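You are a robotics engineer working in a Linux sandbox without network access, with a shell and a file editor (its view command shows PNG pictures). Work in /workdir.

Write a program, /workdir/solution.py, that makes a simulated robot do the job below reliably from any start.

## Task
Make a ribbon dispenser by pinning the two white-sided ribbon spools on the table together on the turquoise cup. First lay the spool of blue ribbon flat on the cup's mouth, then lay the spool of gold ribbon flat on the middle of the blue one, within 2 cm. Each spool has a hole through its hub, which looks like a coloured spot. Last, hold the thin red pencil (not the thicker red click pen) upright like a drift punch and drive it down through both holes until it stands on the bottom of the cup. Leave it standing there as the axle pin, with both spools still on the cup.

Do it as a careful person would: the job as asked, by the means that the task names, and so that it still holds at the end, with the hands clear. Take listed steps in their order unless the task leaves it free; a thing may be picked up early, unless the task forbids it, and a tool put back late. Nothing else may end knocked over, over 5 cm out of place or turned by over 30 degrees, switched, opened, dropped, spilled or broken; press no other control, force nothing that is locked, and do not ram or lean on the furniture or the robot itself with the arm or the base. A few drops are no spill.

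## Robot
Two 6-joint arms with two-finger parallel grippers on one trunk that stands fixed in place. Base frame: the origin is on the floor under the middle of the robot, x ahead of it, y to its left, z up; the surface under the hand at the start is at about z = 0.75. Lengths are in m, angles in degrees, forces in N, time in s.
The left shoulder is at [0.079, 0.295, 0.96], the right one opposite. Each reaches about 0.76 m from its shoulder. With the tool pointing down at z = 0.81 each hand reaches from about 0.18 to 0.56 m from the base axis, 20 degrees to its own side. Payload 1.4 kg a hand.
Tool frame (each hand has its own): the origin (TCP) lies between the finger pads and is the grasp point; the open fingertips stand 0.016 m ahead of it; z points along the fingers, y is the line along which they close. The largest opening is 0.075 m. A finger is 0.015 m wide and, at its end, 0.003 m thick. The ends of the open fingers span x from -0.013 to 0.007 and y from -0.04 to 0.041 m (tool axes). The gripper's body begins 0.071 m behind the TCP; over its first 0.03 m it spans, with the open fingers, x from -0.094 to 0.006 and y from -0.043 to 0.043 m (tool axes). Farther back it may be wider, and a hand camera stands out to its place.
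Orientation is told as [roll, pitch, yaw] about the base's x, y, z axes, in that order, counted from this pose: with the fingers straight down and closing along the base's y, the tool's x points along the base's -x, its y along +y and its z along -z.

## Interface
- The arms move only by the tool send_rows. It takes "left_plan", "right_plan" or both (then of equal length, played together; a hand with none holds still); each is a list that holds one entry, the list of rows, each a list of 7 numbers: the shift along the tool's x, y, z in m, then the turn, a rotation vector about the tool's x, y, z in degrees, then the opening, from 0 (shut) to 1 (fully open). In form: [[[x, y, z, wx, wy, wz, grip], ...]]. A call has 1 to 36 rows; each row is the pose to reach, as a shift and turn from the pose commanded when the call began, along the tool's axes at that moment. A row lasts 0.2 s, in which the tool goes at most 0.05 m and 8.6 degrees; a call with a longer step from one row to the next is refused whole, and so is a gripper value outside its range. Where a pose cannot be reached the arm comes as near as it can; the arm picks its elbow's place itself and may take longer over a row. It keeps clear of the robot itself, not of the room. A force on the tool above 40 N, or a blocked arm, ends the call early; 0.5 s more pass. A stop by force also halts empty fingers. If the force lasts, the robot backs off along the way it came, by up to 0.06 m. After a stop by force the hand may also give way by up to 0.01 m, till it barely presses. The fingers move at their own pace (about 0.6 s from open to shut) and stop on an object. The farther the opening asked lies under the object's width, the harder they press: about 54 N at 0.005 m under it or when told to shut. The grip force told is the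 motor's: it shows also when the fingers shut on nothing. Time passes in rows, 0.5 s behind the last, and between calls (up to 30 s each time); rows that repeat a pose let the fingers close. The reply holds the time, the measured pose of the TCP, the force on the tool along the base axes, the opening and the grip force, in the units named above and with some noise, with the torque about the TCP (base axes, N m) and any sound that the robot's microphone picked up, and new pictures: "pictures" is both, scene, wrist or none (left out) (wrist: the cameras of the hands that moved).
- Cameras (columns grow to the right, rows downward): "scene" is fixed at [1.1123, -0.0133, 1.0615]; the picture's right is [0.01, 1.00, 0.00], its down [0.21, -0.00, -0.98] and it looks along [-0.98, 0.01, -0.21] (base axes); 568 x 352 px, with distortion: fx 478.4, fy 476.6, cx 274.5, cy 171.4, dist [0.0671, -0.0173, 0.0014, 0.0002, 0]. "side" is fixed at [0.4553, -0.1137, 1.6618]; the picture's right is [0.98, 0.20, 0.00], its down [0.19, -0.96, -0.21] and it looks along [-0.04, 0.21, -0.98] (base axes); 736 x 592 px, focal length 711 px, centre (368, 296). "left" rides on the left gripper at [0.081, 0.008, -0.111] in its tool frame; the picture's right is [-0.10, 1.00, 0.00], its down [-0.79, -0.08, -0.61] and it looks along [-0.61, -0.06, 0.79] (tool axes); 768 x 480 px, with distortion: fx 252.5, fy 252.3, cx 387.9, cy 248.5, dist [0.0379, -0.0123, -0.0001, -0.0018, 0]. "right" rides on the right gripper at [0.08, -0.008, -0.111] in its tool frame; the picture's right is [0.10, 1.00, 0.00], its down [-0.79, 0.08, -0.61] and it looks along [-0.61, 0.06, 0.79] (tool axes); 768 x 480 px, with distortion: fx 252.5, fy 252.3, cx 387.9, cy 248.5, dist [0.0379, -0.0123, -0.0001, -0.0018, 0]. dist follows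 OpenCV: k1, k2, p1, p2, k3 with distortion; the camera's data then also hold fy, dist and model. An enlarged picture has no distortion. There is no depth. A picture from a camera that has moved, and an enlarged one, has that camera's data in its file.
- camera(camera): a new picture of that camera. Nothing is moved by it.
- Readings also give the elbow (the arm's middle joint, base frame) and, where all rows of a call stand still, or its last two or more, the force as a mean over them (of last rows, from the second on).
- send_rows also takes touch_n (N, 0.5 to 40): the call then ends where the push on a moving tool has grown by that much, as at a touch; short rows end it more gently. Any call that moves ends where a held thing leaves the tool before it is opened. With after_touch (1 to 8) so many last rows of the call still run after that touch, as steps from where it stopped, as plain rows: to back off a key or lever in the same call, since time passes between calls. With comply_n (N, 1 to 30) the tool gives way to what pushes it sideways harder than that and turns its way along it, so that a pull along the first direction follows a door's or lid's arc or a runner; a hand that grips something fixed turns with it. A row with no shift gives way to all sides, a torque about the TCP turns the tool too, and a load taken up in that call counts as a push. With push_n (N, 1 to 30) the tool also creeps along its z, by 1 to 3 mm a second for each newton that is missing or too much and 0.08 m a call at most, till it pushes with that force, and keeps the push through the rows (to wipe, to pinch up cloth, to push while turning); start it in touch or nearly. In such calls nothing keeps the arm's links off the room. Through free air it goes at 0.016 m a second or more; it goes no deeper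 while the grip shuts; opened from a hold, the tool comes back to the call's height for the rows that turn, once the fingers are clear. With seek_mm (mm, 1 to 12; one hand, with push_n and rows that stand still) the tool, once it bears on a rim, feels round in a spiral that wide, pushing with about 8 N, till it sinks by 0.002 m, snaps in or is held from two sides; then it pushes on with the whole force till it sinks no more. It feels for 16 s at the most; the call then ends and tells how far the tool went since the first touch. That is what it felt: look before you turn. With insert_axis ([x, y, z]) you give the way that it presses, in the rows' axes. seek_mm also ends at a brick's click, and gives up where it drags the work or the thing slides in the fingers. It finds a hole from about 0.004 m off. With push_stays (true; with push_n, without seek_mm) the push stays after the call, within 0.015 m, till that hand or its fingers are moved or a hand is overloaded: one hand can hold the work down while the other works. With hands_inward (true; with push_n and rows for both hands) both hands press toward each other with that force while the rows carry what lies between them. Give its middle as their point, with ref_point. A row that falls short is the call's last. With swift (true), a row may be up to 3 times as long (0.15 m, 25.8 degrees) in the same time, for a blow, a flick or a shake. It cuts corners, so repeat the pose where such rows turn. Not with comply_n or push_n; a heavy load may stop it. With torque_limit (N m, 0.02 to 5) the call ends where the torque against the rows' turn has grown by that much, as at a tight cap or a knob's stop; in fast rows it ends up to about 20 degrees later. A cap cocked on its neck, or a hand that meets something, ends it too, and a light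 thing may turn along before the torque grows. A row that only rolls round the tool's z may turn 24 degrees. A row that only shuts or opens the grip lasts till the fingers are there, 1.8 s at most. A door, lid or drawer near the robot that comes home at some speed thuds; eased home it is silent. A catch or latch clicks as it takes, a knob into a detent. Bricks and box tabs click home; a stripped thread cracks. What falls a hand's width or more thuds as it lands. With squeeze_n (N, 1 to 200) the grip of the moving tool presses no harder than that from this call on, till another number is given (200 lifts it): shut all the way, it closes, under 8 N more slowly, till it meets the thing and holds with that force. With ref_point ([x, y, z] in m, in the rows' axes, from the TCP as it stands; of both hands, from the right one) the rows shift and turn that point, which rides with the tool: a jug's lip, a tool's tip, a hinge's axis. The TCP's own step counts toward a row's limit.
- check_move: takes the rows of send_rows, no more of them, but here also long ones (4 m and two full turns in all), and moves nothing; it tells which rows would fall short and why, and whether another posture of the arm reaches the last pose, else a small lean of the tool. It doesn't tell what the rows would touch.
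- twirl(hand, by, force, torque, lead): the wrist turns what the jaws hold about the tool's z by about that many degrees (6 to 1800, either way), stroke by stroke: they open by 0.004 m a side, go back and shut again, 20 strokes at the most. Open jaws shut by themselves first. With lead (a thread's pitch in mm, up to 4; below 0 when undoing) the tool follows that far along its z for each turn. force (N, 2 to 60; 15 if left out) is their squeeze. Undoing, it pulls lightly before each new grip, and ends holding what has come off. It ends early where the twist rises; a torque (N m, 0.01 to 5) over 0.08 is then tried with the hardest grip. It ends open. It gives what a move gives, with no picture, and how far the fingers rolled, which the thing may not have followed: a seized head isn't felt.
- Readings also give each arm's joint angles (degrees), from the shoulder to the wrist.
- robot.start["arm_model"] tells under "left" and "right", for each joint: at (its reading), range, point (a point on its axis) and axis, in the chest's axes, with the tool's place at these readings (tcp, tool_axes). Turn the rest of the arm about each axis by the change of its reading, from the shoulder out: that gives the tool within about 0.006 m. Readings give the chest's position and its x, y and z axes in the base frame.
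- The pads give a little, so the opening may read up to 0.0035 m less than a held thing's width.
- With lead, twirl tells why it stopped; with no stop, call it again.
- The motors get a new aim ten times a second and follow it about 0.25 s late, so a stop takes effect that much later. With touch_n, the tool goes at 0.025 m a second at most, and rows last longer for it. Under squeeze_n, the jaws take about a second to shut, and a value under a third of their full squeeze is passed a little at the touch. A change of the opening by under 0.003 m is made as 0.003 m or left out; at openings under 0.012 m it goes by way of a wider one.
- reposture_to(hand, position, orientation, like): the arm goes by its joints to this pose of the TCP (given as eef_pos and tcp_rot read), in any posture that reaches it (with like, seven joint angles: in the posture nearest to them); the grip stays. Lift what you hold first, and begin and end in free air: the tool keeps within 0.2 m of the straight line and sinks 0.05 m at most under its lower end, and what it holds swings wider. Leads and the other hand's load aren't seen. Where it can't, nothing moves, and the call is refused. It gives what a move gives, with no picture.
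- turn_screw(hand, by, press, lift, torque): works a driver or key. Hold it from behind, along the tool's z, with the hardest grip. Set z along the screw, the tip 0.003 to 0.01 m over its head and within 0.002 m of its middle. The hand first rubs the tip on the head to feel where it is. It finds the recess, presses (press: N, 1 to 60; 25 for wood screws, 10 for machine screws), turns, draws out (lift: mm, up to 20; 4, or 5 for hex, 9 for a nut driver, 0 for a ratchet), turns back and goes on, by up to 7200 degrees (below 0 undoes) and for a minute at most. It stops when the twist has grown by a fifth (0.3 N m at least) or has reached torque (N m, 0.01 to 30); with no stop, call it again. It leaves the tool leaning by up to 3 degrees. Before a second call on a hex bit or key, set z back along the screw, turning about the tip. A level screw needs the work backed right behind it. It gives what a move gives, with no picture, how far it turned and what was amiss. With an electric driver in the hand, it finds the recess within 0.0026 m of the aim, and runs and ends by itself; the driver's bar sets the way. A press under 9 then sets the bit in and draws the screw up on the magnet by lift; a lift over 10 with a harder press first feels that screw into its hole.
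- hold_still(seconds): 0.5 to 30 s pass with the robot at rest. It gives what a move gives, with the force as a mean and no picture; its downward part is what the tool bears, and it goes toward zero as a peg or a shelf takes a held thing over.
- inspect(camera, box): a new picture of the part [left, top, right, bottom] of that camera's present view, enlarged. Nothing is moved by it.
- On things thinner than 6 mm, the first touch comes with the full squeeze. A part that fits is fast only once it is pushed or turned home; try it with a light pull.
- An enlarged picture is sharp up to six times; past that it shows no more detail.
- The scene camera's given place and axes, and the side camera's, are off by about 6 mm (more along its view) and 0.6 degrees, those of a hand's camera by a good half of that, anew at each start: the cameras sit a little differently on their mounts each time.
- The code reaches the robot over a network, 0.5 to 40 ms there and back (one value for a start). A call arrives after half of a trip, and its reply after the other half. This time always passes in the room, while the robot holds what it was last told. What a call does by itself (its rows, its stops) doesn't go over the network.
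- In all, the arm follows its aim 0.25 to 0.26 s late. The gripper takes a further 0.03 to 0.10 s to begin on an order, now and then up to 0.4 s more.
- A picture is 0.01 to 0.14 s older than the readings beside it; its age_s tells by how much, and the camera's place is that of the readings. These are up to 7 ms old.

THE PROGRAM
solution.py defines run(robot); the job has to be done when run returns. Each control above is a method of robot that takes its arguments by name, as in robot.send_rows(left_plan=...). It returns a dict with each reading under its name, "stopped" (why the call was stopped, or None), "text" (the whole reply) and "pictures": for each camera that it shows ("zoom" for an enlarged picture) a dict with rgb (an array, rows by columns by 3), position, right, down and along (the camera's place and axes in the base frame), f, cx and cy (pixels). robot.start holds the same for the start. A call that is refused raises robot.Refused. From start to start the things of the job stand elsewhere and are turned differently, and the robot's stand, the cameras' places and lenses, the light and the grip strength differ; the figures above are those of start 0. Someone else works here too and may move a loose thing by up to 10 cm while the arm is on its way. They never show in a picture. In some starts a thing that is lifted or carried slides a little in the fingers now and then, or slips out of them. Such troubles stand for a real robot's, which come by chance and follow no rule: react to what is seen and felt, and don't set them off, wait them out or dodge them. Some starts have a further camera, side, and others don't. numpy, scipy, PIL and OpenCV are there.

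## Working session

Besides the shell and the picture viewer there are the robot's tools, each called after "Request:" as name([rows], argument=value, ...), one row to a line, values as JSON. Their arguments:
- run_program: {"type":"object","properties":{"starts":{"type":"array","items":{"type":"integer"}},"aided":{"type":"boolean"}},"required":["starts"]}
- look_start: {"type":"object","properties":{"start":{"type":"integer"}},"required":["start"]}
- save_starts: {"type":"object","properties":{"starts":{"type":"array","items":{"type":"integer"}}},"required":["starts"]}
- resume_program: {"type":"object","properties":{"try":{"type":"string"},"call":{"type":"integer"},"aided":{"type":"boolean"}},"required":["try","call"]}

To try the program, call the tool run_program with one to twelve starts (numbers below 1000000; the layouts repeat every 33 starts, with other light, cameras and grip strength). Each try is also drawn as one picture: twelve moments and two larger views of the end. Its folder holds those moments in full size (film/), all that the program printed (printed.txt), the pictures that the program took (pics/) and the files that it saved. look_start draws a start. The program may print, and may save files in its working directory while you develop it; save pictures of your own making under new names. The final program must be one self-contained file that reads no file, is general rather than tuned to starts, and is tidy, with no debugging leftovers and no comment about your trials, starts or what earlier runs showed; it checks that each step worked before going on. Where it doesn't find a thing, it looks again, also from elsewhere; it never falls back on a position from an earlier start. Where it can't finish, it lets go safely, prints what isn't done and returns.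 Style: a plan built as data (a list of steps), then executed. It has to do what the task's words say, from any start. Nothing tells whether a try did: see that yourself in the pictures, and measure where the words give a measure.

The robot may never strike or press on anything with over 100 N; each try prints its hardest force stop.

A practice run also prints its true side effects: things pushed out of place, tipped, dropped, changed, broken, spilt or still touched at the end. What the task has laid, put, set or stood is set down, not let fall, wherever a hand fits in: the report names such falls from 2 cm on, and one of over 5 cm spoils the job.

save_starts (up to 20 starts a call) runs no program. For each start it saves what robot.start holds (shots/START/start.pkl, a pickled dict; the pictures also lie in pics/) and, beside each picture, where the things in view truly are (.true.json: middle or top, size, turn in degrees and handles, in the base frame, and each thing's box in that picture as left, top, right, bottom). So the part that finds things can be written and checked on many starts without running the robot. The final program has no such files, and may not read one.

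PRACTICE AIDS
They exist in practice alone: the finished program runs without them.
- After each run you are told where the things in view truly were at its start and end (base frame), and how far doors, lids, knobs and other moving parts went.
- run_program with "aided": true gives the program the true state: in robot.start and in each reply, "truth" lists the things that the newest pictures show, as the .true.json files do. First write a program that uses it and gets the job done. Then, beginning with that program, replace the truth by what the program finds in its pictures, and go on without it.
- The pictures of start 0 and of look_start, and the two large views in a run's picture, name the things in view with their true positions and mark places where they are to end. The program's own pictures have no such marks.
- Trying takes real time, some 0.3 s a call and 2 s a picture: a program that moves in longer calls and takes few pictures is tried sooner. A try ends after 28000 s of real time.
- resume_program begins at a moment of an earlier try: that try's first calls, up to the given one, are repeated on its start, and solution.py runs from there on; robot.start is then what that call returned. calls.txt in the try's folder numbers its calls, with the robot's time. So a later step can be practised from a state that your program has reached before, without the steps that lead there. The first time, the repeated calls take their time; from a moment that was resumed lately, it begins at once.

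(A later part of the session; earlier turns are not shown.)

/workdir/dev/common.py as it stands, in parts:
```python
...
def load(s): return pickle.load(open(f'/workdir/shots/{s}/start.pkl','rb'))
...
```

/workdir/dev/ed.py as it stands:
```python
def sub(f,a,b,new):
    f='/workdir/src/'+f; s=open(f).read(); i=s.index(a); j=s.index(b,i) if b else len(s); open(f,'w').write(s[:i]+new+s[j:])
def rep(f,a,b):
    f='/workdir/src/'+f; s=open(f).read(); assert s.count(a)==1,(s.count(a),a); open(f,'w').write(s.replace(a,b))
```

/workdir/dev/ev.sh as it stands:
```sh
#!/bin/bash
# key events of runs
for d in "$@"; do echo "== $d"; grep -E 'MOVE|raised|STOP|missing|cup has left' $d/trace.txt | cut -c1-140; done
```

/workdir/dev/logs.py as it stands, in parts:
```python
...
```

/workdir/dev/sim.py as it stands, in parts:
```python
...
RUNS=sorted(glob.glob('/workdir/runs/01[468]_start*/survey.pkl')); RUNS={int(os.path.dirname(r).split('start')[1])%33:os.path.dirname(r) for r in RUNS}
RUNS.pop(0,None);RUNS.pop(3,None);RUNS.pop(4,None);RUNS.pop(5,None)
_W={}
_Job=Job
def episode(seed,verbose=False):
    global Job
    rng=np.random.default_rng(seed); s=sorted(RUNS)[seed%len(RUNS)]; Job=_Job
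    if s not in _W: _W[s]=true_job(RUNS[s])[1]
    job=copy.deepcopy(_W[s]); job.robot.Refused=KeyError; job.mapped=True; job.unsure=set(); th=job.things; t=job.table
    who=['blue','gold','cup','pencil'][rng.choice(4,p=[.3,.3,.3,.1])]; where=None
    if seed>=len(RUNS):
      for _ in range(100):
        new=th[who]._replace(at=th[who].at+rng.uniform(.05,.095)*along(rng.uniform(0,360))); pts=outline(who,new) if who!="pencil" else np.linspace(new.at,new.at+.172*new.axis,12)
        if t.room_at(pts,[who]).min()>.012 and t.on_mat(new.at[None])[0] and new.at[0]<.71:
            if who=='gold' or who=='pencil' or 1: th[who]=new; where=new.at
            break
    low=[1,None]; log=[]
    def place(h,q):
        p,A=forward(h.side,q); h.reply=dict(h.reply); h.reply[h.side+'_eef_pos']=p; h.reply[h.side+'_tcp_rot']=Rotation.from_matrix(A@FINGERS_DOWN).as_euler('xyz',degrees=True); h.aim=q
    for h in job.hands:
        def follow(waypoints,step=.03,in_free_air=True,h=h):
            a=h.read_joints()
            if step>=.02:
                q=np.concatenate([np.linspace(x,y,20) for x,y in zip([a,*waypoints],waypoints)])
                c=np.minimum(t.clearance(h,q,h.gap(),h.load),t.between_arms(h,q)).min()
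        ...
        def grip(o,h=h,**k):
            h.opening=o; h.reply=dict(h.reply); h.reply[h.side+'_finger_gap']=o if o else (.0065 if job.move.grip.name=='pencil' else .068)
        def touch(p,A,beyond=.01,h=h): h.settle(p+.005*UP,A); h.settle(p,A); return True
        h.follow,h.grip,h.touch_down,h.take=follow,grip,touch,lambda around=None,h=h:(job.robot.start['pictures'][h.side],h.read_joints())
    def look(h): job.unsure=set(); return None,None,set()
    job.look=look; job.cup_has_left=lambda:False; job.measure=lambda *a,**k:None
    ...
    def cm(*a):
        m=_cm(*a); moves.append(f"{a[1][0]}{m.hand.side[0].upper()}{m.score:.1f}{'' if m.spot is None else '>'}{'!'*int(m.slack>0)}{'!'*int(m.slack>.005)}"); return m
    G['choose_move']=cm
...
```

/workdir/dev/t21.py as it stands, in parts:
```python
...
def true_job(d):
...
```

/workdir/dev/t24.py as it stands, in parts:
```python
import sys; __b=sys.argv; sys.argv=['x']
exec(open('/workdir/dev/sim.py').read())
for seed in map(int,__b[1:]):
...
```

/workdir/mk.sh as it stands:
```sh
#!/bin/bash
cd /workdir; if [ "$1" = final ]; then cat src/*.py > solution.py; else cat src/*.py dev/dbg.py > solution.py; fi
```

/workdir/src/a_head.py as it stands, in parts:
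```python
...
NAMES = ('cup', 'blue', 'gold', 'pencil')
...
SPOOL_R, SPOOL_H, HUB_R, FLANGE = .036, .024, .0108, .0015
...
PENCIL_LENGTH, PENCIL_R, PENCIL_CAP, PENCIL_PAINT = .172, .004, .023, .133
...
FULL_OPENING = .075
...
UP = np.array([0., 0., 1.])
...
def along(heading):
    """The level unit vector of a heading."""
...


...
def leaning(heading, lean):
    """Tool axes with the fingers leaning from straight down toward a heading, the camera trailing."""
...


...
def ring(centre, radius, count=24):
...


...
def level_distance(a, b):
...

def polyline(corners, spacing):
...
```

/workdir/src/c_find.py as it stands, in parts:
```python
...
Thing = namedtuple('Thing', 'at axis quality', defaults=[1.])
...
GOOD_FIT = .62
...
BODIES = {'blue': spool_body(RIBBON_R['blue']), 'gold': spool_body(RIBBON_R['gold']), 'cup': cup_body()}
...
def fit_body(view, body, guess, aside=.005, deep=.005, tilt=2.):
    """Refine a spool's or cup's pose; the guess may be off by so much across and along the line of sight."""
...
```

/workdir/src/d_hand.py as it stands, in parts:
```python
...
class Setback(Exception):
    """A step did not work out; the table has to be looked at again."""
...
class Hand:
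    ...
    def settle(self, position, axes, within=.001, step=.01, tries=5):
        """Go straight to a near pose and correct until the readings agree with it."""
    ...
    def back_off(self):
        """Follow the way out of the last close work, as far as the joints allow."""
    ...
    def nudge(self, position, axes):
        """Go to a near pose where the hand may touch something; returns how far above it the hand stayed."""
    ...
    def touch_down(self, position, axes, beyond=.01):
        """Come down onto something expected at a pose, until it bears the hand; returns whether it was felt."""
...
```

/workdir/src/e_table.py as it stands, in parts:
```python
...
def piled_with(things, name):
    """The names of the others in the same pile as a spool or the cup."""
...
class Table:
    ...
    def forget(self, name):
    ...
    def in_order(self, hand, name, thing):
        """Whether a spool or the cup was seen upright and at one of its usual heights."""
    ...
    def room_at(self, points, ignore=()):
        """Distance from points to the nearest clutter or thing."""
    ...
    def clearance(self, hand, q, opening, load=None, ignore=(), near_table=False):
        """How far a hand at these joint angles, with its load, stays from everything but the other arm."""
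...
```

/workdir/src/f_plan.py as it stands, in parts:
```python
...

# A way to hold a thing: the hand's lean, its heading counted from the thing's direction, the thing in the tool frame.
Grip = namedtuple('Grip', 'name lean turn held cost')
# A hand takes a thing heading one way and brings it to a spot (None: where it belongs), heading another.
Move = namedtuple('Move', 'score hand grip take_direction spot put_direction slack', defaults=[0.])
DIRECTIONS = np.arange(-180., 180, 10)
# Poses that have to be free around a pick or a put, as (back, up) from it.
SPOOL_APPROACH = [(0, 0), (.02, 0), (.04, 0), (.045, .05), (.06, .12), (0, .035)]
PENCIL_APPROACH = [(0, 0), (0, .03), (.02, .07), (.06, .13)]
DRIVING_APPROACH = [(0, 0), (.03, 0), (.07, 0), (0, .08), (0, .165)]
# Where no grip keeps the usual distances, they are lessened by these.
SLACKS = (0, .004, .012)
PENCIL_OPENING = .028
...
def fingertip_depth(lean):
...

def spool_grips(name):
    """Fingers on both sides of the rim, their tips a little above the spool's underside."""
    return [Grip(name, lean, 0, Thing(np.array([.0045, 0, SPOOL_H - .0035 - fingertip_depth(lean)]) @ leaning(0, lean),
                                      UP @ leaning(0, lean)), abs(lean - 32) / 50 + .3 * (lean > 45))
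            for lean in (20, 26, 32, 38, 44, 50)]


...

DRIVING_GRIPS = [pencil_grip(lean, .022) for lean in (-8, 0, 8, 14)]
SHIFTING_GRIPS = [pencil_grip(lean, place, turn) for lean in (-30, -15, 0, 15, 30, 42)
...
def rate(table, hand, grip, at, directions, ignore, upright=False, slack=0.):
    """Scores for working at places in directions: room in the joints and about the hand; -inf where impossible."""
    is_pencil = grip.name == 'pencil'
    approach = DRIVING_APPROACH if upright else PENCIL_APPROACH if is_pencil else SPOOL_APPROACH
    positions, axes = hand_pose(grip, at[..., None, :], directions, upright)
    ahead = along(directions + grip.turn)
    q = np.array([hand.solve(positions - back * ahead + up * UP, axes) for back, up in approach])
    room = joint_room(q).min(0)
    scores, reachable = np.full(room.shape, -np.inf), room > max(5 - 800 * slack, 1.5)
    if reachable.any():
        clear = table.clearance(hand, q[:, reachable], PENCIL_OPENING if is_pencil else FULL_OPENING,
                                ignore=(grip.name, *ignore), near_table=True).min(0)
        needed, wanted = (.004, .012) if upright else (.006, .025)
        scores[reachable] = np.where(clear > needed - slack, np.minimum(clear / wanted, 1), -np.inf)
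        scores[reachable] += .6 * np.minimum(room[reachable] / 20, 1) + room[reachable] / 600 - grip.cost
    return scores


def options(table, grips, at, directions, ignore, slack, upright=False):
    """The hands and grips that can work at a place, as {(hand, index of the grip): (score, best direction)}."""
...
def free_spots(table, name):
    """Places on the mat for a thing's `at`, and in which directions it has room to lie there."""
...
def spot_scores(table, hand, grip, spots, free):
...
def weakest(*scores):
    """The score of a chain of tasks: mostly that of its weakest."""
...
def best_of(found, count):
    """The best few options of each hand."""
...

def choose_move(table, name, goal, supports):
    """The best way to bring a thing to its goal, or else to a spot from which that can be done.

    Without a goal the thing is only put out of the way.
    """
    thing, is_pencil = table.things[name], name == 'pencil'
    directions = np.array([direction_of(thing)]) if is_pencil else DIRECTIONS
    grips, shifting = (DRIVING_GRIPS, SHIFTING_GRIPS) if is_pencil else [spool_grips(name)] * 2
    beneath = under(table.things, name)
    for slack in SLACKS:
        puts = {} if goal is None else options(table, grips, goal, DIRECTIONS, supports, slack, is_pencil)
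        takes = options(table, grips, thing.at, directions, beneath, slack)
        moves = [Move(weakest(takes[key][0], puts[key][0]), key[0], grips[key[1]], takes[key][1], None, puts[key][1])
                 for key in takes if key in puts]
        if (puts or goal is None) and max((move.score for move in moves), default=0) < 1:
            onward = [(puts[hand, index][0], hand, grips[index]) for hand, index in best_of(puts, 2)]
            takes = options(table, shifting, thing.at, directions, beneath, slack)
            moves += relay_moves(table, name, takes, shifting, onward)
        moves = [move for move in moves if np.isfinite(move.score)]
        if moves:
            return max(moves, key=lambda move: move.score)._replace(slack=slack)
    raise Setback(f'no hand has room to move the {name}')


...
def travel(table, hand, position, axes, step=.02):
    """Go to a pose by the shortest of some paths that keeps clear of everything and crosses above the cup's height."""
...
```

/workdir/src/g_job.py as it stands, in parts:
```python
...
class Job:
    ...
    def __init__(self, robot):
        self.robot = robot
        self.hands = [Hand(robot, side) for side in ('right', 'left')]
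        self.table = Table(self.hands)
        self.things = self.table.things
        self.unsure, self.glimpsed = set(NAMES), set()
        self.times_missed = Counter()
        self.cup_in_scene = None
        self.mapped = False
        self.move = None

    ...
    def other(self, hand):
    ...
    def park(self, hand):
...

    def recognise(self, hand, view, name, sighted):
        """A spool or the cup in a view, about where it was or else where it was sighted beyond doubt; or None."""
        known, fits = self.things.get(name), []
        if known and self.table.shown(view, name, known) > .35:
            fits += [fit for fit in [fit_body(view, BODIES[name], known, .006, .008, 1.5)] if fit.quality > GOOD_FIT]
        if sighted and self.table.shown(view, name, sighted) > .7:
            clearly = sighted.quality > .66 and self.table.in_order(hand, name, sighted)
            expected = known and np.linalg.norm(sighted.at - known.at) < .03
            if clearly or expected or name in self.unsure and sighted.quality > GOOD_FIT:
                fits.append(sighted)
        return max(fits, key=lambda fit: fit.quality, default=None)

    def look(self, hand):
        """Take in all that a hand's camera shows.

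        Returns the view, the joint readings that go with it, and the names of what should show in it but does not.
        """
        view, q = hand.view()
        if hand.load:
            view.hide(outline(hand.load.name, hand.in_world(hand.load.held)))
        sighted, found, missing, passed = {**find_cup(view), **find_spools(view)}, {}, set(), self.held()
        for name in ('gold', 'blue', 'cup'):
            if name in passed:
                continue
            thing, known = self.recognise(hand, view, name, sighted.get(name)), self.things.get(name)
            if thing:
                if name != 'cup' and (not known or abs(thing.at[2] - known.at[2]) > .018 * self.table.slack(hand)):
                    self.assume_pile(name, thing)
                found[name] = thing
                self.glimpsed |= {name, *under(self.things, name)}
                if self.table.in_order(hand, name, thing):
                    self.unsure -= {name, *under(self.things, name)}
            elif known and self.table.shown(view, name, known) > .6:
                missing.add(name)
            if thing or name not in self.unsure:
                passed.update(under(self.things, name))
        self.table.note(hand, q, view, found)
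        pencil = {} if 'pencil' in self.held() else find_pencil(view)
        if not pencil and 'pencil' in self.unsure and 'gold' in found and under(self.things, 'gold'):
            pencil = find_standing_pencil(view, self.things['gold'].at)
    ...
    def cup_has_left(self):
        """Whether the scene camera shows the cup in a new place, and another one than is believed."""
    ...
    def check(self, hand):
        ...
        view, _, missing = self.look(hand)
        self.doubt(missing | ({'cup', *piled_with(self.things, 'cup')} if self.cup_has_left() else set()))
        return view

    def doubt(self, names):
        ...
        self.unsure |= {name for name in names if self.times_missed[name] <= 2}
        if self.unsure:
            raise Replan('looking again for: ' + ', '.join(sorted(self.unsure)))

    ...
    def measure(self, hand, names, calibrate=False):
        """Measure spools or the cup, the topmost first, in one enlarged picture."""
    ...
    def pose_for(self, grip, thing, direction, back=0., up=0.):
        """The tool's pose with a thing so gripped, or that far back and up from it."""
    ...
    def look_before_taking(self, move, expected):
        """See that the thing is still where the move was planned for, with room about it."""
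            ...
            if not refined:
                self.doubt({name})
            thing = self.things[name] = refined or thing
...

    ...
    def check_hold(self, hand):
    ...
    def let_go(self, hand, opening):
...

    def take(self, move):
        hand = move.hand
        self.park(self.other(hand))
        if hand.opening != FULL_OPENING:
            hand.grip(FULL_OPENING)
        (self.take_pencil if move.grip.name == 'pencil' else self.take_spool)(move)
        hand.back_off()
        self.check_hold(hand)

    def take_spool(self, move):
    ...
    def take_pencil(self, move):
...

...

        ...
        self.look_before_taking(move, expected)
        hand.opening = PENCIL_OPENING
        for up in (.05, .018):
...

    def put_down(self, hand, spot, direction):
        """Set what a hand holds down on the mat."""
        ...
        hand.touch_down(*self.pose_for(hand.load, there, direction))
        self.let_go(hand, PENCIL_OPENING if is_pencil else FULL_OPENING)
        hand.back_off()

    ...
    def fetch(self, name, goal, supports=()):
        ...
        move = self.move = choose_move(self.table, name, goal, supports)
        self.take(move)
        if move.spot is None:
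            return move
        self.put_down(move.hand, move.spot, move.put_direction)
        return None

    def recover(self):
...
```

```bash
cd /workdir; dev/ev.sh runs/019_start{13,33,34,36,37,38,39,41} | grep -v "MOVE [bgp]" | cut -c1-130; grep -v -E "settle|nudge" runs/019_start36/trace.txt | grep -B6 -A10 STOP | cut -c1-190
```

```text
== runs/019_start13
  91.8 #52   missing blue
 310.2 #200 !! MOVED pencil [586,-99,846] [589,-103,846]
== runs/019_start33
 178.3 #109 !! MOVED pencil [382,-91,760] [378,-91,760]
 237.3 #160 !! MOVED pencil [490,21,846] [487,25,846]
== runs/019_start34
  86.4 #53 !! MOVED gold [558,143,768] [537,190,768]
  89.8 #54   missing gold
  89.8 #55 !! MOVED gold [536,192,768] [524,218,768]
 144.4 #86 !! MOVED gold [516,-40,881] [516,-40,877]
== runs/019_start36
 169.7 #116 STOP stopped in row 5 (right hand): the held thing left the tool; the commanded pose is now the measured one
 171.8 #116 travel raised Setback('stopped in row 5 (right hand): the held thing left the tool; the commanded pose is now the meas
 248.7 #177 !! MOVED pencil [448,-49,846] [443,-49,846]
== runs/019_start37
  40.3 #18   missing gold
  57.6 #28   missing gold
  72.8 #35   missing gold
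  75.9 #38   missing gold
 117.5 #68 !! MOVED gold [610,128,768] [631,54,768]
 120.6 #69   missing gold
 120.6 #71 measure raised Setback('the gold is not where it should be')
 298.0 #192 !! MOVED pencil [468,26,846] [462,26,846]
== runs/019_start38
  37.1 #17 !! MOVED cup [450,0,799] [389,52,799]
  44.7 #18   missing blue
  53.4 #23   missing blue
  63.4 #28 choose_move raised Setback('no hand has room to move the blue')
  75.1 #33   missing blue
  85.2 #38 choose_move raised Setback('no hand has room to move the blue')
  98.7 #43   missing blue
 108.9 #48 choose_move raised Setback('no hand has room to move the blue')
 121.9 #53   missing blue
 132.1 #58 choose_move raised Setback('no hand has room to move the blue')
== runs/019_start39
  39.2 #20 !! MOVED blue [345,90,768] [393,29,768]
  83.8 #54 !! MOVED blue [411,-51,856] [411,-55,853]
== runs/019_start41
 220.4 #159 !! MOVED pencil [414,-39,846] [419,-38,846]
 155.2 #103   travel right [319,-142,904] err [-1.1  0.2  0.2]
 155.2 #104 look right cup[455,-48,840] blue[450,-44,864] gold[451,-44,889] pencil[316,-70,760]  off [-0.5  0.  -0.6 -0.1 -0.1 -1.7]
 155.2 #105 pencil [316.1 -69.  760. ] tilt [  0.4 -57.3] q1.00 TRUE pencil [314,-156,760] y-90 t9
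 161.0 #109 pencil [317.2 -66.  760. ] tilt [ -0.2 -57.3] q1.00 TRUE pencil [314,-156,760] y-90 t9
 162.4 #111 pencil [317.3 -65.  760. ] tilt [ -0.4 -57.3] q1.00 TRUE pencil [314,-156,760] y-90 t9
 167.6 #114 closed pencil 0.0067 32.0
 169.7 #116 STOP stopped in row 5 (right hand): the held thing left the tool; the commanded pose is now the measured one
 171.8 #116 travel raised Setback('stopped in row 5 (right hand): the held thing left the tool; the commanded pose is now the measured one')
 177.9 #118   travel right [360,-270,1020] err [ 0.9 -1.   0.7]
 177.9 #119 look right cup[456,-52,841] blue[451,-48,865] gold[452,-48,889] pencil[309,-71,760]  off [-0.6  0.2 -1.   0.2 -0.  -1.5]
 177.9 #119 MOVE pencil 1.20 right lean 0 turn 0 take 91 spot None put 80.0
 182.7 #120   travel right [310,-153,902] err [ 0.2 -0.9 -2.2]
 182.7 #121 look right cup[457,-45,841] blue[452,-41,865] gold[453,-41,889] pencil[308,-67,760]  off [-0.4  0.  -0.7  0.  -0.3 -1.8]
 182.7 #122 pencil [307.4 -66.  760. ] tilt [  1.5 -57.3] q1.00 TRUE pencil [306,-155,760] y-89 t9
 187.7 #125 pencil [307.4 -62.  760. ] tilt [  1.5 -57.3] q1.00 TRUE pencil [306,-155,760] y-89 t9
 189.1 #127 pencil [307.7 -61.  760.1] tilt [  1.1 -57.3] q1.00 TRUE pencil [306,-155,760] y-89 t9
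 194.5 #130 closed pencil 0.0067 30.9
```

```bash
cd /workdir; sed -n '/167.6/,/177.9/p' runs/019_start36/trace.txt | cut -c1-150; python3 dev/t20.py runs/019_start37 18 28 35 38 2>&1 | grep -E "png|gold" | cut -c1-200; cp view/a.png view/b.png; python3 dev/t20.py runs/019_start13 52 | grep -E "png|blue" | cut -c1-200;  grep -E "look" runs/019_start37/trace.txt | head -12 | cut -c1-170
```

```text
 167.6 #114 closed pencil 0.0067 32.0
 169.7 #115   settle [317,-88,815] err [ 0.2 -0.6 -0.1] 0.1
 169.7 #116 STOP stopped in row 5 (right hand): the held thing left the tool; the commanded pose is now the measured one
 171.8 #116 travel raised Setback('stopped in row 5 (right hand): the held thing left the tool; the commanded pose is now the measured one')
 177.9 #118   travel right [360,-270,1020] err [ 0.9 -1.   0.7]
18 023_right.png [('blue', array([395., 130.])), ('gold', array([216., 133.])), ('blue', array([423., 300.])), ('gold', array([191., 149.]))]
  sighted gold [611.06 133.72 783.96] tilt 0.3 q 0.51 shown 0.64
  prior gold [611.62 130.96 780.  ] -> [611.06 133.7  783.94] q 0.51 shown 0.63
28 034_right.png [('blue', array([383., 196.])), ('gold', array([166., 202.])), ('blue', array([357., 273.]))]
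  sighted gold [613.63 132.96 777.88] tilt 1.0 q 0.52 shown 0.65
  prior gold [606.09 130.68 780.  ] -> [613.96 133.16 777.8 ] q 0.52 shown 0.65
35 043_right.png [('blue', array([389., 134.])), ('gold', array([194., 153.])), ('gold', array([213., 136.]))]
  sighted gold [610.75 133.76 781.17] tilt 0.1 q 0.50 shown 0.69
  prior gold [608.31 127.34 780.  ] -> [608.63 132.38 782.16] q 0.50 shown 0.65
38 046_right.png [('gold', array([162., 201.])), ('blue', array([382., 196.])), ('blue', array([416., 300.]))]
  sighted gold [615.82 133.31 777.16] tilt 0.9 q 0.52 shown 0.67
  prior gold [608.31 127.34 780.  ] -> [614.87 132.83 777.38] q 0.51 shown 0.60
52 063_left.png [('gold', array([388., 212.]))]
  prior blue [580.11 -97.54 865.69] -> [580.55 -93.19 865.82] q 0.60 shown 1.00
   6.5 #3 look right blue[414,176,780] cup[482,29,841] pencil[513,-38,760] unsure gold off [ 0.  -0.  -0.   0.3 -0.8  0.2]
  10.3 #5 look right blue[394,173,780] cup[468,29,841] pencil[502,-36,760] gold[612,131,780]  off [-0.  -0.  -0.2  1.  -0.8  2.6]
  13.4 #7 look right blue[393,171,780] cup[466,27,841] pencil[502,-36,760] gold[611,128,780]  off [ 0.  -0.1 -0.3  1.3 -1.   2.4]
  20.2 #10 look left blue[398,171,780] cup[472,25,841] pencil[502,-36,760] gold[616,128,780]  off [-0.1 -0.3 -0.2  0.4  0.9  0.3]
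  24.4 #12 look left blue[398,171,780] cup[468,28,843] pencil[504,-41,760] gold[612,129,780]  off [ 0.1 -0.1 -0.3  0.9  1.  -0.2]
  27.9 #14 look left blue[398,171,780] cup[468,30,843] pencil[504,-41,760] gold[612,131,780]  off [-0.  -0.2 -0.3  1.1  1.2  0. ]
  40.3 #18 look right blue[390,171,782] cup[464,28,842] pencil[504,-41,760] gold[612,131,780]  off [-0.3  0.4 -0.2  1.3 -0.4  2.7]
  46.0 #21 look right blue[391,167,780] cup[462,22,841] pencil[496,-40,760] gold[612,131,780] unsure gold off [-0.2  0.  -0.4  1.5 -0.6  2.5]
  49.8 #23 look right blue[394,171,780] cup[467,26,841] pencil[500,-38,760] gold[610,127,780]  off [-0.   0.1 -0.4  1.5 -0.8  2.5]
  54.3 #25 look right blue[391,172,781] cup[464,29,842] pencil[500,-38,760] gold[606,131,780]  off [-0.3  0.4 -0.2  1.3 -0.4  2.8]
  57.6 #28 look right blue[391,172,781] cup[462,27,842] pencil[500,-38,760] gold[606,131,780]  off [-0.4  0.4 -0.3  1.6 -0.4  2.7]
  63.8 #31 look right blue[391,170,780] cup[464,26,841] pencil[496,-38,760] gold[606,131,780] unsure gold off [-0.2  0.2 -0.5  1.4 -0.4  2.7]
```

View /workdir/view/b.png

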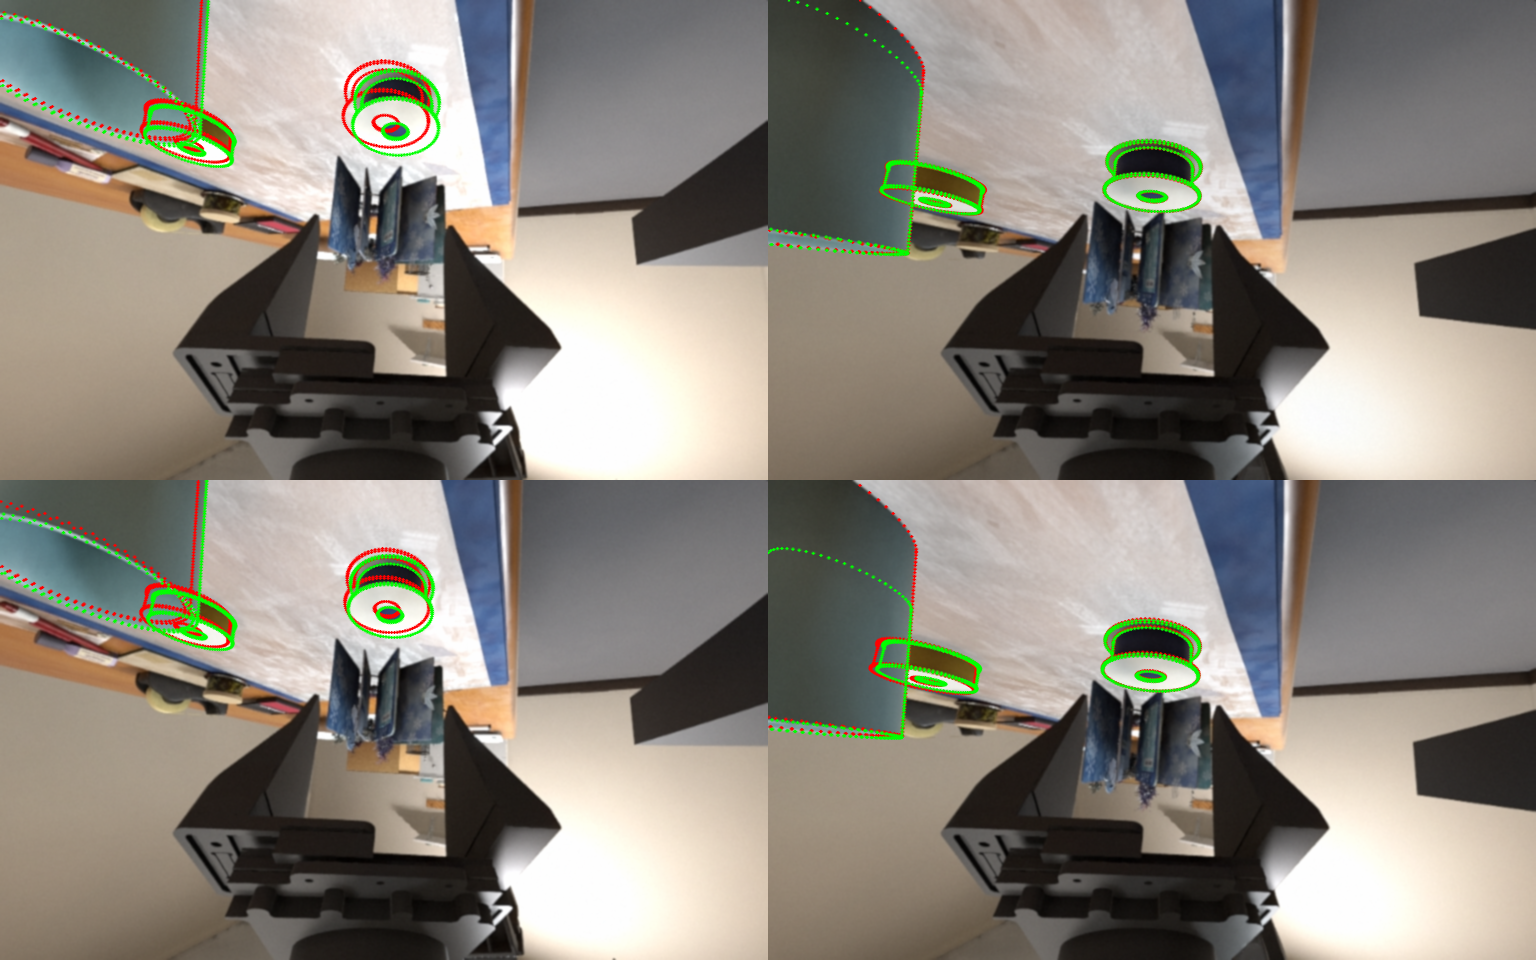

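```bash
cd /workdir; cat > /tmp/e.py <<'EOF'
exec(open('/workdir/dev/ed.py').read())
sub('g_job.py','    def recognise(','    def look(','''    def recognise(self, hand, view, name, sighted):
        """A spool or the cup in a view, about where it was or else where it was sighted beyond doubt; or None.

        Also returns whether it is plainly gone from its place.
        """
        known = self.things.get(name)
        shown = self.table.shown(view, name, known) if known else 0
        in_place = shown > .35 and fit_body(view, BODIES[name], known, .006, .008, 1.5)
        fits = [in_place] if in_place and in_place.quality > GOOD_FIT else []
        if sighted and self.table.shown(view, name, sighted) > .7:
            clearly = sighted.quality > .66 and self.table.in_order(hand, name, sighted)
            expected = known and np.linalg.norm(sighted.at - known.at) < .03
            if clearly or expected or name in self.unsure and sighted.quality > GOOD_FIT:
                fits.append(sighted)
        is_gone = not fits and shown > .6 and in_place.quality < .55 * shown
        return max(fits, key=lambda fit: fit.quality, default=None), is_gone

''')
rep('g_job.py','''            thing, known = self.recognise(hand, view, name, sighted.get(name)), self.things.get(name)
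''','''            known = self.things.get(name)
            thing, is_gone = self.recognise(hand, view, name, sighted.get(name))
''')
rep('g_job.py','''            elif known and self.table.shown(view, name, known) > .6:
''','''            elif is_gone:
''')
sub('g_job.py','        self.doubt(missing |','        if self.unsure:\n            raise Replan','''        self.doubt(hand, missing | ({'cup', *piled_with(self.things, 'cup')} if self.cup_has_left() else set()))
        return view

    def doubt(self, hand, names):
        """Call for a search for things that are not in their place, unless they were missed from here before."""
        here = hand.pose()[0]
        for name in names:
            if all(np.linalg.norm(here - there) > .025 for there in self.missed_from[name]):
                self.missed_from[name].append(here)
                self.unsure.add(name)
''')
rep('g_job.py','self.doubt({name})','self.doubt(move.hand, {name})')
rep('g_job.py','self.times_missed = Counter()','self.missed_from = {name: [] for name in NAMES}')

sub('f_plan.py','# A way to hold a thing','# A hand takes','''# A way to hold a thing: the hand's lean, its heading counted from the thing's direction, the thing in the tool frame,
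# the opening on the way there, and the poses that have to be free around it, as (back, up) from it.
Grip = namedtuple('Grip', 'name lean turn held opening approach cost')
''')
sub('f_plan.py','# Poses that have to be free around a pick','# Where no grip keeps','''FROM_BEHIND = [(0, 0), (.02, 0), (.04, 0), (.045, .05), (.06, .12), (0, .035)]
FROM_ABOVE = [(0, 0), (0, .03), (.02, .07), (.06, .13)]
DRIVING_DOWN = [(0, 0), (.03, 0), (.07, 0), (0, .08), (0, .165)]
''')
sub('f_plan.py','def spool_grips(','DRIVING_GRIPS =','''def in_leaning_tool(lean, at, axis):
    return Thing(at @ leaning(0, lean), axis @ leaning(0, lean))


def spool_grips(name):
    """Fingers on both sides of the rim, their tips a little above the spool's underside."""
    return [Grip(name, lean, 0, in_leaning_tool(lean, [.0045, 0, SPOOL_H - .0035 - fingertip_depth(lean)], UP),
                 FULL_OPENING, FROM_BEHIND, abs(lean - 32) / 50 + .3 * (lean > 45))
            for lean in (20, 26, 32, 38, 44, 50)]


def dragging_grips(name):
    """Shut fingertips pressed on the spool's face, between its hub and its rim."""
    return [Grip(name, lean, 0, in_leaning_tool(lean, place + [lean / 4000 - .003, 0, -fingertip_depth(lean)], UP),
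                 0, FROM_ABOVE, abs(lean - 20) / 100)
            for lean in (0, 14, 28, 42, 55) for place in ring(0, .023, 4)]


def pencil_grip(lean, from_eraser, turn=0):
    """Fingertips on the table astride the shaft; with no turn the tip points to the camera's side."""
    to_tip = -along(turn)
    eraser = (PENCIL_R - fingertip_depth(lean)) * UP - from_eraser * to_tip
    return Grip('pencil', lean, turn, in_leaning_tool(lean, eraser, to_tip), PENCIL_OPENING, FROM_ABOVE,
                abs(lean - 8) / 60)


''')
rep('f_plan.py','''    is_pencil = grip.name == 'pencil'
    approach = DRIVING_APPROACH if upright else PENCIL_APPROACH if is_pencil else SPOOL_APPROACH
''','''    approach = DRIVING_DOWN if upright else grip.approach
''')
rep('f_plan.py','''        clear = table.clearance(hand, q[:, reachable], PENCIL_OPENING if is_pencil else FULL_OPENING,
                                ignore=(grip.name, *ignore), near_table=True).min(0)
''','''        clear = table.clearance(hand, q[:, reachable], grip.opening, None, (grip.name, *ignore), True).min(0)
''')
rep('f_plan.py','''def choose_move(''','''def dragging_moves(table, name, slack):
    """Moves that slide a spool straight over the mat to a spot where it can be gripped."""
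    at, grips = table.things[name].at, dragging_grips(name)
    spots, free = free_spots(table, name)
    ways = np.linspace(at, spots, 6)
    room = table.room_at(ways - SPOOL_H / 2 * UP, [name])
    near = (level_distance(spots, at) < .16) & (room >= np.minimum(room[0] - .001, SPOOL_R + .008)).all(0)
    spots, free, ways = spots[near], free[near], ways[:, near]
    takes = options(table, grips, at, DIRECTIONS, (), slack) if near.any() else {}
    onward = takes and np.max([spot_scores(table, hand, grip, spots, free)
                               for hand in table.hands for grip in spool_grips(name)[::2]], (0, 2))
    for hand, index in best_of(takes, 5):
        take_score, direction = takes[hand, index]
        on_the_way = rate(table, hand, grips[index], ways, np.array([direction]), (), slack=slack).min(0)[:, 0]
        scores = weakest(take_score, on_the_way, onward) - 2 * level_distance(spots, at) - .3
        yield Move(scores.max(), hand, grips[index], direction, spots[scores.argmax()], direction)


def choose_move(''')
rep('f_plan.py','''        moves = [move for move in moves if np.isfinite(move.score)]
''','''        if (puts or goal is None) and not is_pencil and not beneath and not takes:
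            moves += dragging_moves(table, name, slack)
        moves = [move for move in moves if np.isfinite(move.score)]
''')
rep('g_job.py','''    def take(self, move):
        hand = move.hand
        self.park(self.other(hand))
        if hand.opening != FULL_OPENING:
            hand.grip(FULL_OPENING)
        (self.take_pencil if move.grip.name == 'pencil' else self.take_spool)(move)
        hand.back_off()
        self.check_hold(hand)
''','''    def take(self, move):
        (self.take_pencil if move.grip.name == 'pencil' else self.take_spool)(move)
        move.hand.back_off()
        self.check_hold(move.hand)
''')
rep('g_job.py','''    def put_down(self''','''    def drag_spool(self, move):
        """Slide a spool that cannot be gripped to a better spot, with the fingertips pressed on its face."""
        hand, grip, name = move.hand, move.grip, move.grip.name
        expected = self.things[name]

        def pose(at, back, up):
            return self.pose_for(grip, Thing(at, UP), move.take_direction, back, up)

        hand.opening = grip.opening
        travel(self.table, hand, *pose(expected.at, .06, .13))
        self.look_before_taking(move, expected)
        hand.settle(*pose(expected.at, .02, .07), within=.004, step=.015, tries=2)
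        self.look_before_taking(move, expected)
        self.measure(hand, [name], calibrate=True)
        start = self.things[name].at
        hand.settle(*pose(start, 0, .03), within=.003, tries=2)
        hand.way_out = [pose(start, 0, .03)]
        if not hand.touch_down(*pose(start, 0, 0)):
            raise Setback(f'the fingertips do not meet the {name} spool')
        for at in polyline([start, np.r_[move.spot[:2], start[2]]], .03):
            hand.way_out = [pose(at, 0, .03), pose(at, .02, .07)]
            hand.nudge(*pose(at, 0, -.006))
        self.table.forget(name)
        self.things[name] = Thing(move.spot, UP)
        self.unsure.add(name)
        hand.back_off()
        hand.grip(FULL_OPENING)

    def put_down(self''')
rep('g_job.py','''        self.take(move)
        if move.spot is None:
            return move
        self.put_down(move.hand, move.spot, move.put_direction)
        return None
''','''        self.park(self.other(move.hand))
        if move.grip.opening == 0:
            self.drag_spool(move)
            return None
        if move.hand.opening != FULL_OPENING:
            move.hand.grip(FULL_OPENING)
        self.take(move)
        if move.spot is None:
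            return move
        self.put_down(move.hand, move.spot, move.put_direction)
        return None
''')
rep('g_job.py','hand.opening = PENCIL_OPENING','hand.opening = grip.opening')
rep('g_job.py','self.let_go(hand, PENCIL_OPENING if is_pencil else FULL_OPENING)','self.let_go(hand, hand.load.opening)')
EOF
python3 /tmp/e.py; sed -i "s/def look(h): job.unsure=set()/def look(h): job.unsure.clear()/; s/if o else (.0065/if o else 0. if job.move.grip.opening==0 else (.0065/; s/{a\[1\]\[0\]}{m.hand/{'DRAG%d'%m.grip.lean*(m.grip.opening==0)}{a[1][0]}{m.hand/" dev/sim.py
python3 - <<'EOF'
s=open('/workdir/dev/sim.py').read()
s=s.replace("def episode(seed,verbose=False):","def episode(seed,layout=None,put={}):").replace("s=sorted(RUNS)[seed%len(RUNS)];","s=sorted(RUNS)[seed%len(RUNS)] if layout is None else layout;")
s=s.replace("RUNS.pop(0,None);RUNS.pop(3,None);RUNS.pop(4,None);RUNS.pop(5,None)","RUNS.pop(0,None);RUNS.pop(3,None);RUNS.pop(4,None);RUNS.pop(5,None);EXTRA={k:f'/workdir/runs/019_start{k+33}' for k in (0,1,3,4,5)}")
s=s.replace("true_job(RUNS[s])","true_job({**RUNS,**EXTRA}[s])").replace("    low=[1,None]","    for k,xy in put.items(): th[k]=th[k]._replace(at=np.r_[xy,th[k].at[2]])\n    low=[1,None]")
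open('/workdir/dev/sim.py','w').write(s)
EOF
cat > /tmp/t.py <<'EOF'
import sys; sys.argv=['x']; exec(open('/workdir/dev/sim.py').read())
episode(0,5,{'cup':(.389,.052)}); episode(0,15,{'gold':(.697,.019)}); episode(0,15,{'gold':(.73,.0)}); episode(0,15,{'gold':(.58,.0)})
EOF
export OMP_NUM_THREADS=1 OPENBLAS_NUM_THREADS=1; time (python3 -W ignore /tmp/t.py & python3 -W ignore dev/sim.py = 84 107 19 58 77 100 & wait)
```

```text
84 L14 cup [563, 89] ok clear 14  across 0.87 bL1.7 DRAG55gL0.0>! gL0.9 pR0.7> pR1.4 
0 L5 - False ok clear 21  across 0.95 DRAG42bR-0.1>!! bL0.5 gL1.7 pR0.9> pR1.3 
0 L15 - False ok clear 18  across 1.00 bR1.2 DRAG55gL0.6> gL1.2 pR1.1> pR1.4 
0 L15 - False ok clear 18  across 1.00 bR1.2 DRAG55gL0.2> gL1.2 pR1.1> pR1.4 
107 L7 cup [526, 60] FAIL clear 26  across 0.00 bL1.7 ['no hand has room to move the gold']
0 L15 - False ok clear 18  across 1.00 bR1.2 DRAG42gR0.7> gR1.3 pR1.1> pR1.4 
19 L9 gold [549, 241] ok clear 10  across 0.91 bL1.7 DRAG14gL1.0> gL1.5 pR0.8> pR1.2 
58 L18 gold [613, 202] ok clear 21  across 0.85 bR1.7 DRAG28gL1.1> gL1.7 pR0.5> pL1.1 
77 L7 cup [482, 53] ok clear 22  across 0.95 bR1.7 DRAG55gR0.3> gR1.1 pR1.1 
100 L15 cup [481, 75] ok clear 27  across 0.99 DRAG42bR0.9> bR1.3 gR1.2 pR1.1> pR1.4 
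real	0m37.695s
user	0m59.975s
sys	0m0.719s
```

```bash
cd /workdir; ./mk.sh
```

```text
(no output)
```

Request:
run_program(starts=[15,38], aided=true)

```text
start 15: the program ran to its end; ended at 312 s after 210 calls; force stops 0; side effects: none; picture: runs/020_start15/film.png
truly, at the start (base frame, m): blue ribbon spool middle [0.452, 0.149, 0.768], turned -104.0 degrees; brush water cup middle [0.5, 0.0, 0.799], turned -90.0 degrees; gold ribbon spool middle [0.625, 0.026, 0.768], turned -179.0 degrees; pencil middle [0.501, -0.12, 0.76], turned -90.0 degrees; water cup top [0.5, 0.0, 0.76], turned -90.0 degrees; purple tasselled tag middle [0.46, 0.305, 0.832], turned -90.0 degrees; teal album cover middle [0.43, 0.342, 0.818], turned to -0.0 degrees (shut 0.0, open 150.0); lilac vellum scrap middle [0.386, 0.293, 0.756], its own corners [[0.365, 0.313, 0.756], [0.379, 0.284, 0.756], [0.405, 0.267, 0.756], [0.394, 0.307, 0.756]], 100% lying open; pocket album page middle [0.461, 0.3, 0.807], turned to 0.0 degrees (shut 0.0, open 120.0); winter mini album middle [0.466, 0.333, 0.821], turned -90.0 degrees; blue album back cover middle [0.507, 0.268, 0.814], turned to 0.0 degrees (shut 0.0, open 120.0); pale blue album page middle [0.494, 0.297, 0.813], turned to 0.0 degrees (shut 0.0, open 120.0); thick yarn strands middle [0.511, 0.345, 0.848], turned to -0.0 degrees (shut 0.0, open 170.0); silver yarn wrap middle [0.53, 0.339, 0.86], turned to 0.0 degrees (shut 0.0, open 170.0); round album tag middle [0.456, 0.379, 0.802], turned to 0.0 degrees (shut 0.0, open 150.0); long yarn tassel middle [0.531, 0.333, 0.83], turned to -0.0 degrees (shut 0.0, open 190.0)
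truly, at the end (base frame, m): blue ribbon spool middle [0.5, 0.0, 0.853], turned -134.0 degrees; brush water cup middle [0.5, 0.0, 0.799], turned -90.0 degrees; gold ribbon spool middle [0.498, 0.0, 0.877], turned -160.0 degrees; pencil middle [0.495, -0.001, 0.846], turned 23.0 degrees; water cup top [0.5, 0.0, 0.76], turned -90.0 degrees; teal album cover middle [0.43, 0.342, 0.818], turned to -0.0 degrees (shut 0.0, open 150.0); purple tasselled tag middle [0.46, 0.305, 0.832], turned -90.0 degrees; winter mini album middle [0.466, 0.333, 0.821], turned -90.0 degrees; thick yarn strands middle [0.511, 0.345, 0.848], turned to -0.0 degrees (shut 0.0, open 170.0); round album tag middle [0.456, 0.379, 0.802], turned to 0.0 degrees (shut 0.0, open 150.0); pocket album page middle [0.461, 0.3, 0.807], turned to 0.0 degrees (shut 0.0, open 120.0); silver yarn wrap middle [0.53, 0.339, 0.86], turned to 0.0 degrees (shut 0.0, open 170.0); upper yarn knot middle [0.54, 0.356, 0.86], turned to 0.0 degrees (shut 0.0, open 190.0); pale blue album page middle [0.494, 0.297, 0.813], turned to 0.0 degrees (shut 0.0, open 120.0); lilac vellum scrap middle [0.386, 0.293, 0.756], its own corners [[0.365, 0.313, 0.756], [0.379, 0.284, 0.756], [0.405, 0.267, 0.756], [0.394, 0.307, 0.756]], 100% lying open; long yarn tassel middle [0.531, 0.333, 0.83], turned to -0.0 degrees (shut 0.0, open 190.0)
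truly, parts that move: teal album cover turns from 0 (shut) to 150 (open) degrees: -0 at the start, -0 to -0 on the way, -0 at the end; pocket album page turns from 0 (shut) to 120 (open) degrees: 0 at the start, 0 to 0 on the way, 0 at the end; blue album back cover turns from 0 (shut) to 120 (open) degrees: 0 at the start, 0 to 0 on the way, 0 at the end; pale blue album page turns from 0 (shut) to 120 (open) degrees: 0 at the start, 0 to 0 on the way, 0 at the end; thick yarn strands turns from 0 (shut) to 170 (open) degrees: -0 at the start, -0 to -0 on the way, -0 at the end; silver yarn wrap turns from 0 (shut) to 170 (open) degrees: 0 at the start, 0 to 0 on the way, 0 at the end; round album tag turns from 0 (shut) to 150 (open) degrees: 0 at the start, 0 to 0 on the way, 0 at the end; long yarn tassel turns from 0 (shut) to 190 (open) degrees: -0 at the start, -0 to -0 on the way, -0 at the end
the pencil does not come into line with the holes

start 38: the program ran to its end; ended at 277 s after 190 calls; force stops 0; side effects: none; picture: runs/020_start38/film.png
truly, at the start (base frame, m): blue ribbon spool middle [0.43, 0.151, 0.768], turned -131.0 degrees; brush water cup middle [0.45, 0.0, 0.799], turned -90.0 degrees; gold ribbon spool middle [0.566, 0.031, 0.768], turned 90.0 degrees; pencil middle [0.451, -0.12, 0.76], turned -90.0 degrees; water cup top [0.45, 0.0, 0.76], turned -90.0 degrees; purple tasselled tag middle [0.41, 0.305, 0.832], turned -90.0 degrees; pocket album page middle [0.411, 0.3, 0.807], turned to 0.0 degrees (shut 0.0, open 120.0); teal album cover middle [0.38, 0.342, 0.818], turned to -0.0 degrees (shut 0.0, open 150.0); winter mini album middle [0.416, 0.333, 0.821], turned -90.0 degrees; blue album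 back cover middle [0.457, 0.268, 0.814], turned to 0.0 degrees (shut 0.0, open 120.0); pale blue album page middle [0.444, 0.297, 0.813], turned to 0.0 degrees (shut 0.0, open 120.0); lilac vellum scrap middle [0.336, 0.293, 0.756], its own corners [[0.315, 0.313, 0.756], [0.329, 0.284, 0.756], [0.355, 0.267, 0.756], [0.344, 0.307, 0.756]], 100% lying open; thick yarn strands middle [0.461, 0.345, 0.848], turned to -0.0 degrees (shut 0.0, open 170.0); silver yarn wrap middle [0.48, 0.339, 0.86], turned to 0.0 degrees (shut 0.0, open 170.0); long yarn tassel middle [0.481, 0.333, 0.83], turned to -0.0 degrees (shut 0.0, open 190.0); upper yarn knot middle [0.49, 0.356, 0.86], turned to 0.0 degrees (shut 0.0, open 190.0)
truly, at the end (base frame, m): blue ribbon spool middle [0.449, -0.002, 0.853], turned -173.0 degrees; brush water cup middle [0.45, 0.0, 0.799], turned -90.0 degrees; gold ribbon spool middle [0.451, -0.001, 0.877], turned 120.0 degrees; pencil middle [0.456, 0.001, 0.846], turned -167.0 degrees; water cup top [0.45, 0.0, 0.76], turned -90.0 degrees; teal album cover middle [0.38, 0.342, 0.818], turned to -0.0 degrees (shut 0.0, open 150.0); thick yarn strands middle [0.461, 0.345, 0.848], turned to -0.0 degrees (shut 0.0, open 170.0); silver yarn wrap middle [0.48, 0.339, 0.86], turned to 0.0 degrees (shut 0.0, open 170.0); purple tasselled tag middle [0.41, 0.305, 0.832], turned -90.0 degrees; winter mini album middle [0.416, 0.333, 0.821], turned -90.0 degrees; upper yarn knot middle [0.49, 0.356, 0.86], turned to 0.0 degrees (shut 0.0, open 190.0); round album tag middle [0.406, 0.379, 0.802], turned to 0.0 degrees (shut 0.0, open 150.0); pocket album page middle [0.411, 0.3, 0.807], turned to 0.0 degrees (shut 0.0, open 120.0); long yarn tassel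 middle [0.481, 0.333, 0.83], turned to -0.0 degrees (shut 0.0, open 190.0); pale blue album page middle [0.444, 0.297, 0.813], turned to 0.0 degrees (shut 0.0, open 120.0); sheer ribbon end middle [0.509, 0.366, 0.835], its own corners [[0.508, 0.364, 0.856], [0.52, 0.371, 0.818], [0.509, 0.367, 0.815], [0.498, 0.362, 0.852]], 20% lying open
truly, parts that move: pocket album page turns from 0 (shut) to 120 (open) degrees: 0 at the start, 0 to 0 on the way, 0 at the end; teal album cover turns from 0 (shut) to 150 (open) degrees: -0 at the start, -0 to -0 on the way, -0 at the end; blue album back cover turns from 0 (shut) to 120 (open) degrees: 0 at the start, 0 to 0 on the way, 0 at the end; pale blue album page turns from 0 (shut) to 120 (open) degrees: 0 at the start, 0 to 0 on the way, 0 at the end; thick yarn strands turns from 0 (shut) to 170 (open) degrees: -0 at the start, -0 to -0 on the way, -0 at the end; silver yarn wrap turns from 0 (shut) to 170 (open) degrees: 0 at the start, 0 to 0 on the way, 0 at the end; long yarn tassel turns from 0 (shut) to 190 (open) degrees: -0 at the start, -0 to -0 on the way, -0 at the end; upper yarn knot turns from 0 (shut) to 190 (open) degrees: 0 at the start, 0 to 0 on the way, 0 at the end
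```

```bash
cd /workdir; dev/ev.sh runs/020_start{15,38}; grep -E "shaft|raised|closed|STOP" runs/020_start15/trace.txt | cut -c1-170; grep -B12 "line with" runs/020_start15/trace.txt | grep settle | cut -c1-100
```

```text
== runs/020_start15
  25.0 #15 MOVE blue 1.30 right lean 44 turn 0 take 60 spot None put 30.0
  65.8 #44 MOVE gold 0.99 left lean 44 turn 0 take -50 spot None put -30.0
 110.3 #76 MOVE pencil 1.07 right lean 15 turn 0 take 89 spot [380,0,760] put 90.0
 153.0 #99 MOVE pencil 1.39 right lean 0 turn 0 take 90 spot None put -10.0
 227.7 #146 MOVE pencil 1.37 right lean -8 turn 0 take -70 spot None put 0.0
 296.9 #204 !! MOVED pencil [500,1,846] [495,-1,846]
== runs/020_start38
  24.7 #15 MOVE blue 0.72 right lean 42 turn 0 take 70 spot [350,120,780] put 70.0
  46.8 #28 !! MOVED blue [431,152,768] [422,148,768]
  49.8 #29 !! MOVED blue [422,148,768] [417,145,768]
  66.2 #35 MOVE blue 0.56 right lean 50 turn 0 take 50 spot None put 10.0
 105.9 #66 MOVE gold 1.35 left lean 44 turn 0 take -80 spot None put -50.0
 151.5 #100 MOVE pencil 0.89 right lean 15 turn 0 take 90 spot [320,0,760] put 90.0
 193.2 #122 MOVE pencil 1.25 right lean -8 turn 0 take 90 spot None put 70.0
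 209.0 #136 !! MOVED pencil [322,-93,760] [318,-94,760]
 262.2 #184 !! MOVED pencil [451,0,846] [456,1,846]
  47.7 #29 closed blue 0.0667 26.0
  89.9 #59 closed gold 0.0691 26.5
 134.5 #91 closed pencil 0.0062 43.2
 172.8 #113 closed pencil 0.0068 38.0
 189.8 #122 shaft [ 6.   1.6 47.5] [  5.7   2.6 136.8] TRUE pencil [504,2,1009] y-37 t90 TRUE gold [498,0,877] y-160 t0
 192.8 #126 shaft [-1.1 -0.7 50.8] [  0.2  -0.9 137.1] TRUE pencil [498,-2,1012] y152 t90 TRUE gold [498,0,877] y-160 t0
 194.2 #129 shaft [ 2.1 -1.8 51.5] [  0.8  -1.1 137.1] TRUE pencil [499,-2,1014] y3 t91 TRUE gold [498,0,877] y-160 t0
 196.8 #133 shaft [-1.3  0.  51. ] [  0.2  -0.1 137. ] TRUE pencil [498,-1,1012] y142 t90 TRUE gold [498,0,877] y-160 t0
 245.2 #158 closed pencil 0.0068 28.2
 262.1 #167 shaft [ 0.  -1.3 40.6] [  1.3   0.6 137. ] TRUE pencil [499,0,1003] y-100 t90 TRUE gold [498,0,877] y-160 t0
 268.6 #174 shaft [ 1.8  1.4 52.3] [  1.9   0.5 137. ] TRUE pencil [499,0,1014] y45 t91 TRUE gold [498,0,877] y-160 t0
 269.9 #177 shaft [ 1.1 -0.8 50.7] [  1.1  -0.6 137.1] TRUE pencil [499,-1,1012] y30 t91 TRUE gold [498,0,877] y-160 t0
 274.2 #182 shaft [ 0.2  0.3 25.1] [ -1.   -0.9 137. ] TRUE pencil [498,-1,987] y32 t91 TRUE gold [498,0,877] y-160 t0
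 280.3 #188 shaft [ 0.1 -0.4 -1.1] [  0.2   0.3 110.8] TRUE pencil [499,-1,942] y-102 t90 TRUE gold [498,0,877] y-160 t0
 285.7 #194 shaft [-1.2 -0.2 -1. ] [ 0.1 -0.  64. ] TRUE pencil [498,0,897] y-156 t90 TRUE gold [498,0,877] y-160 t0
```

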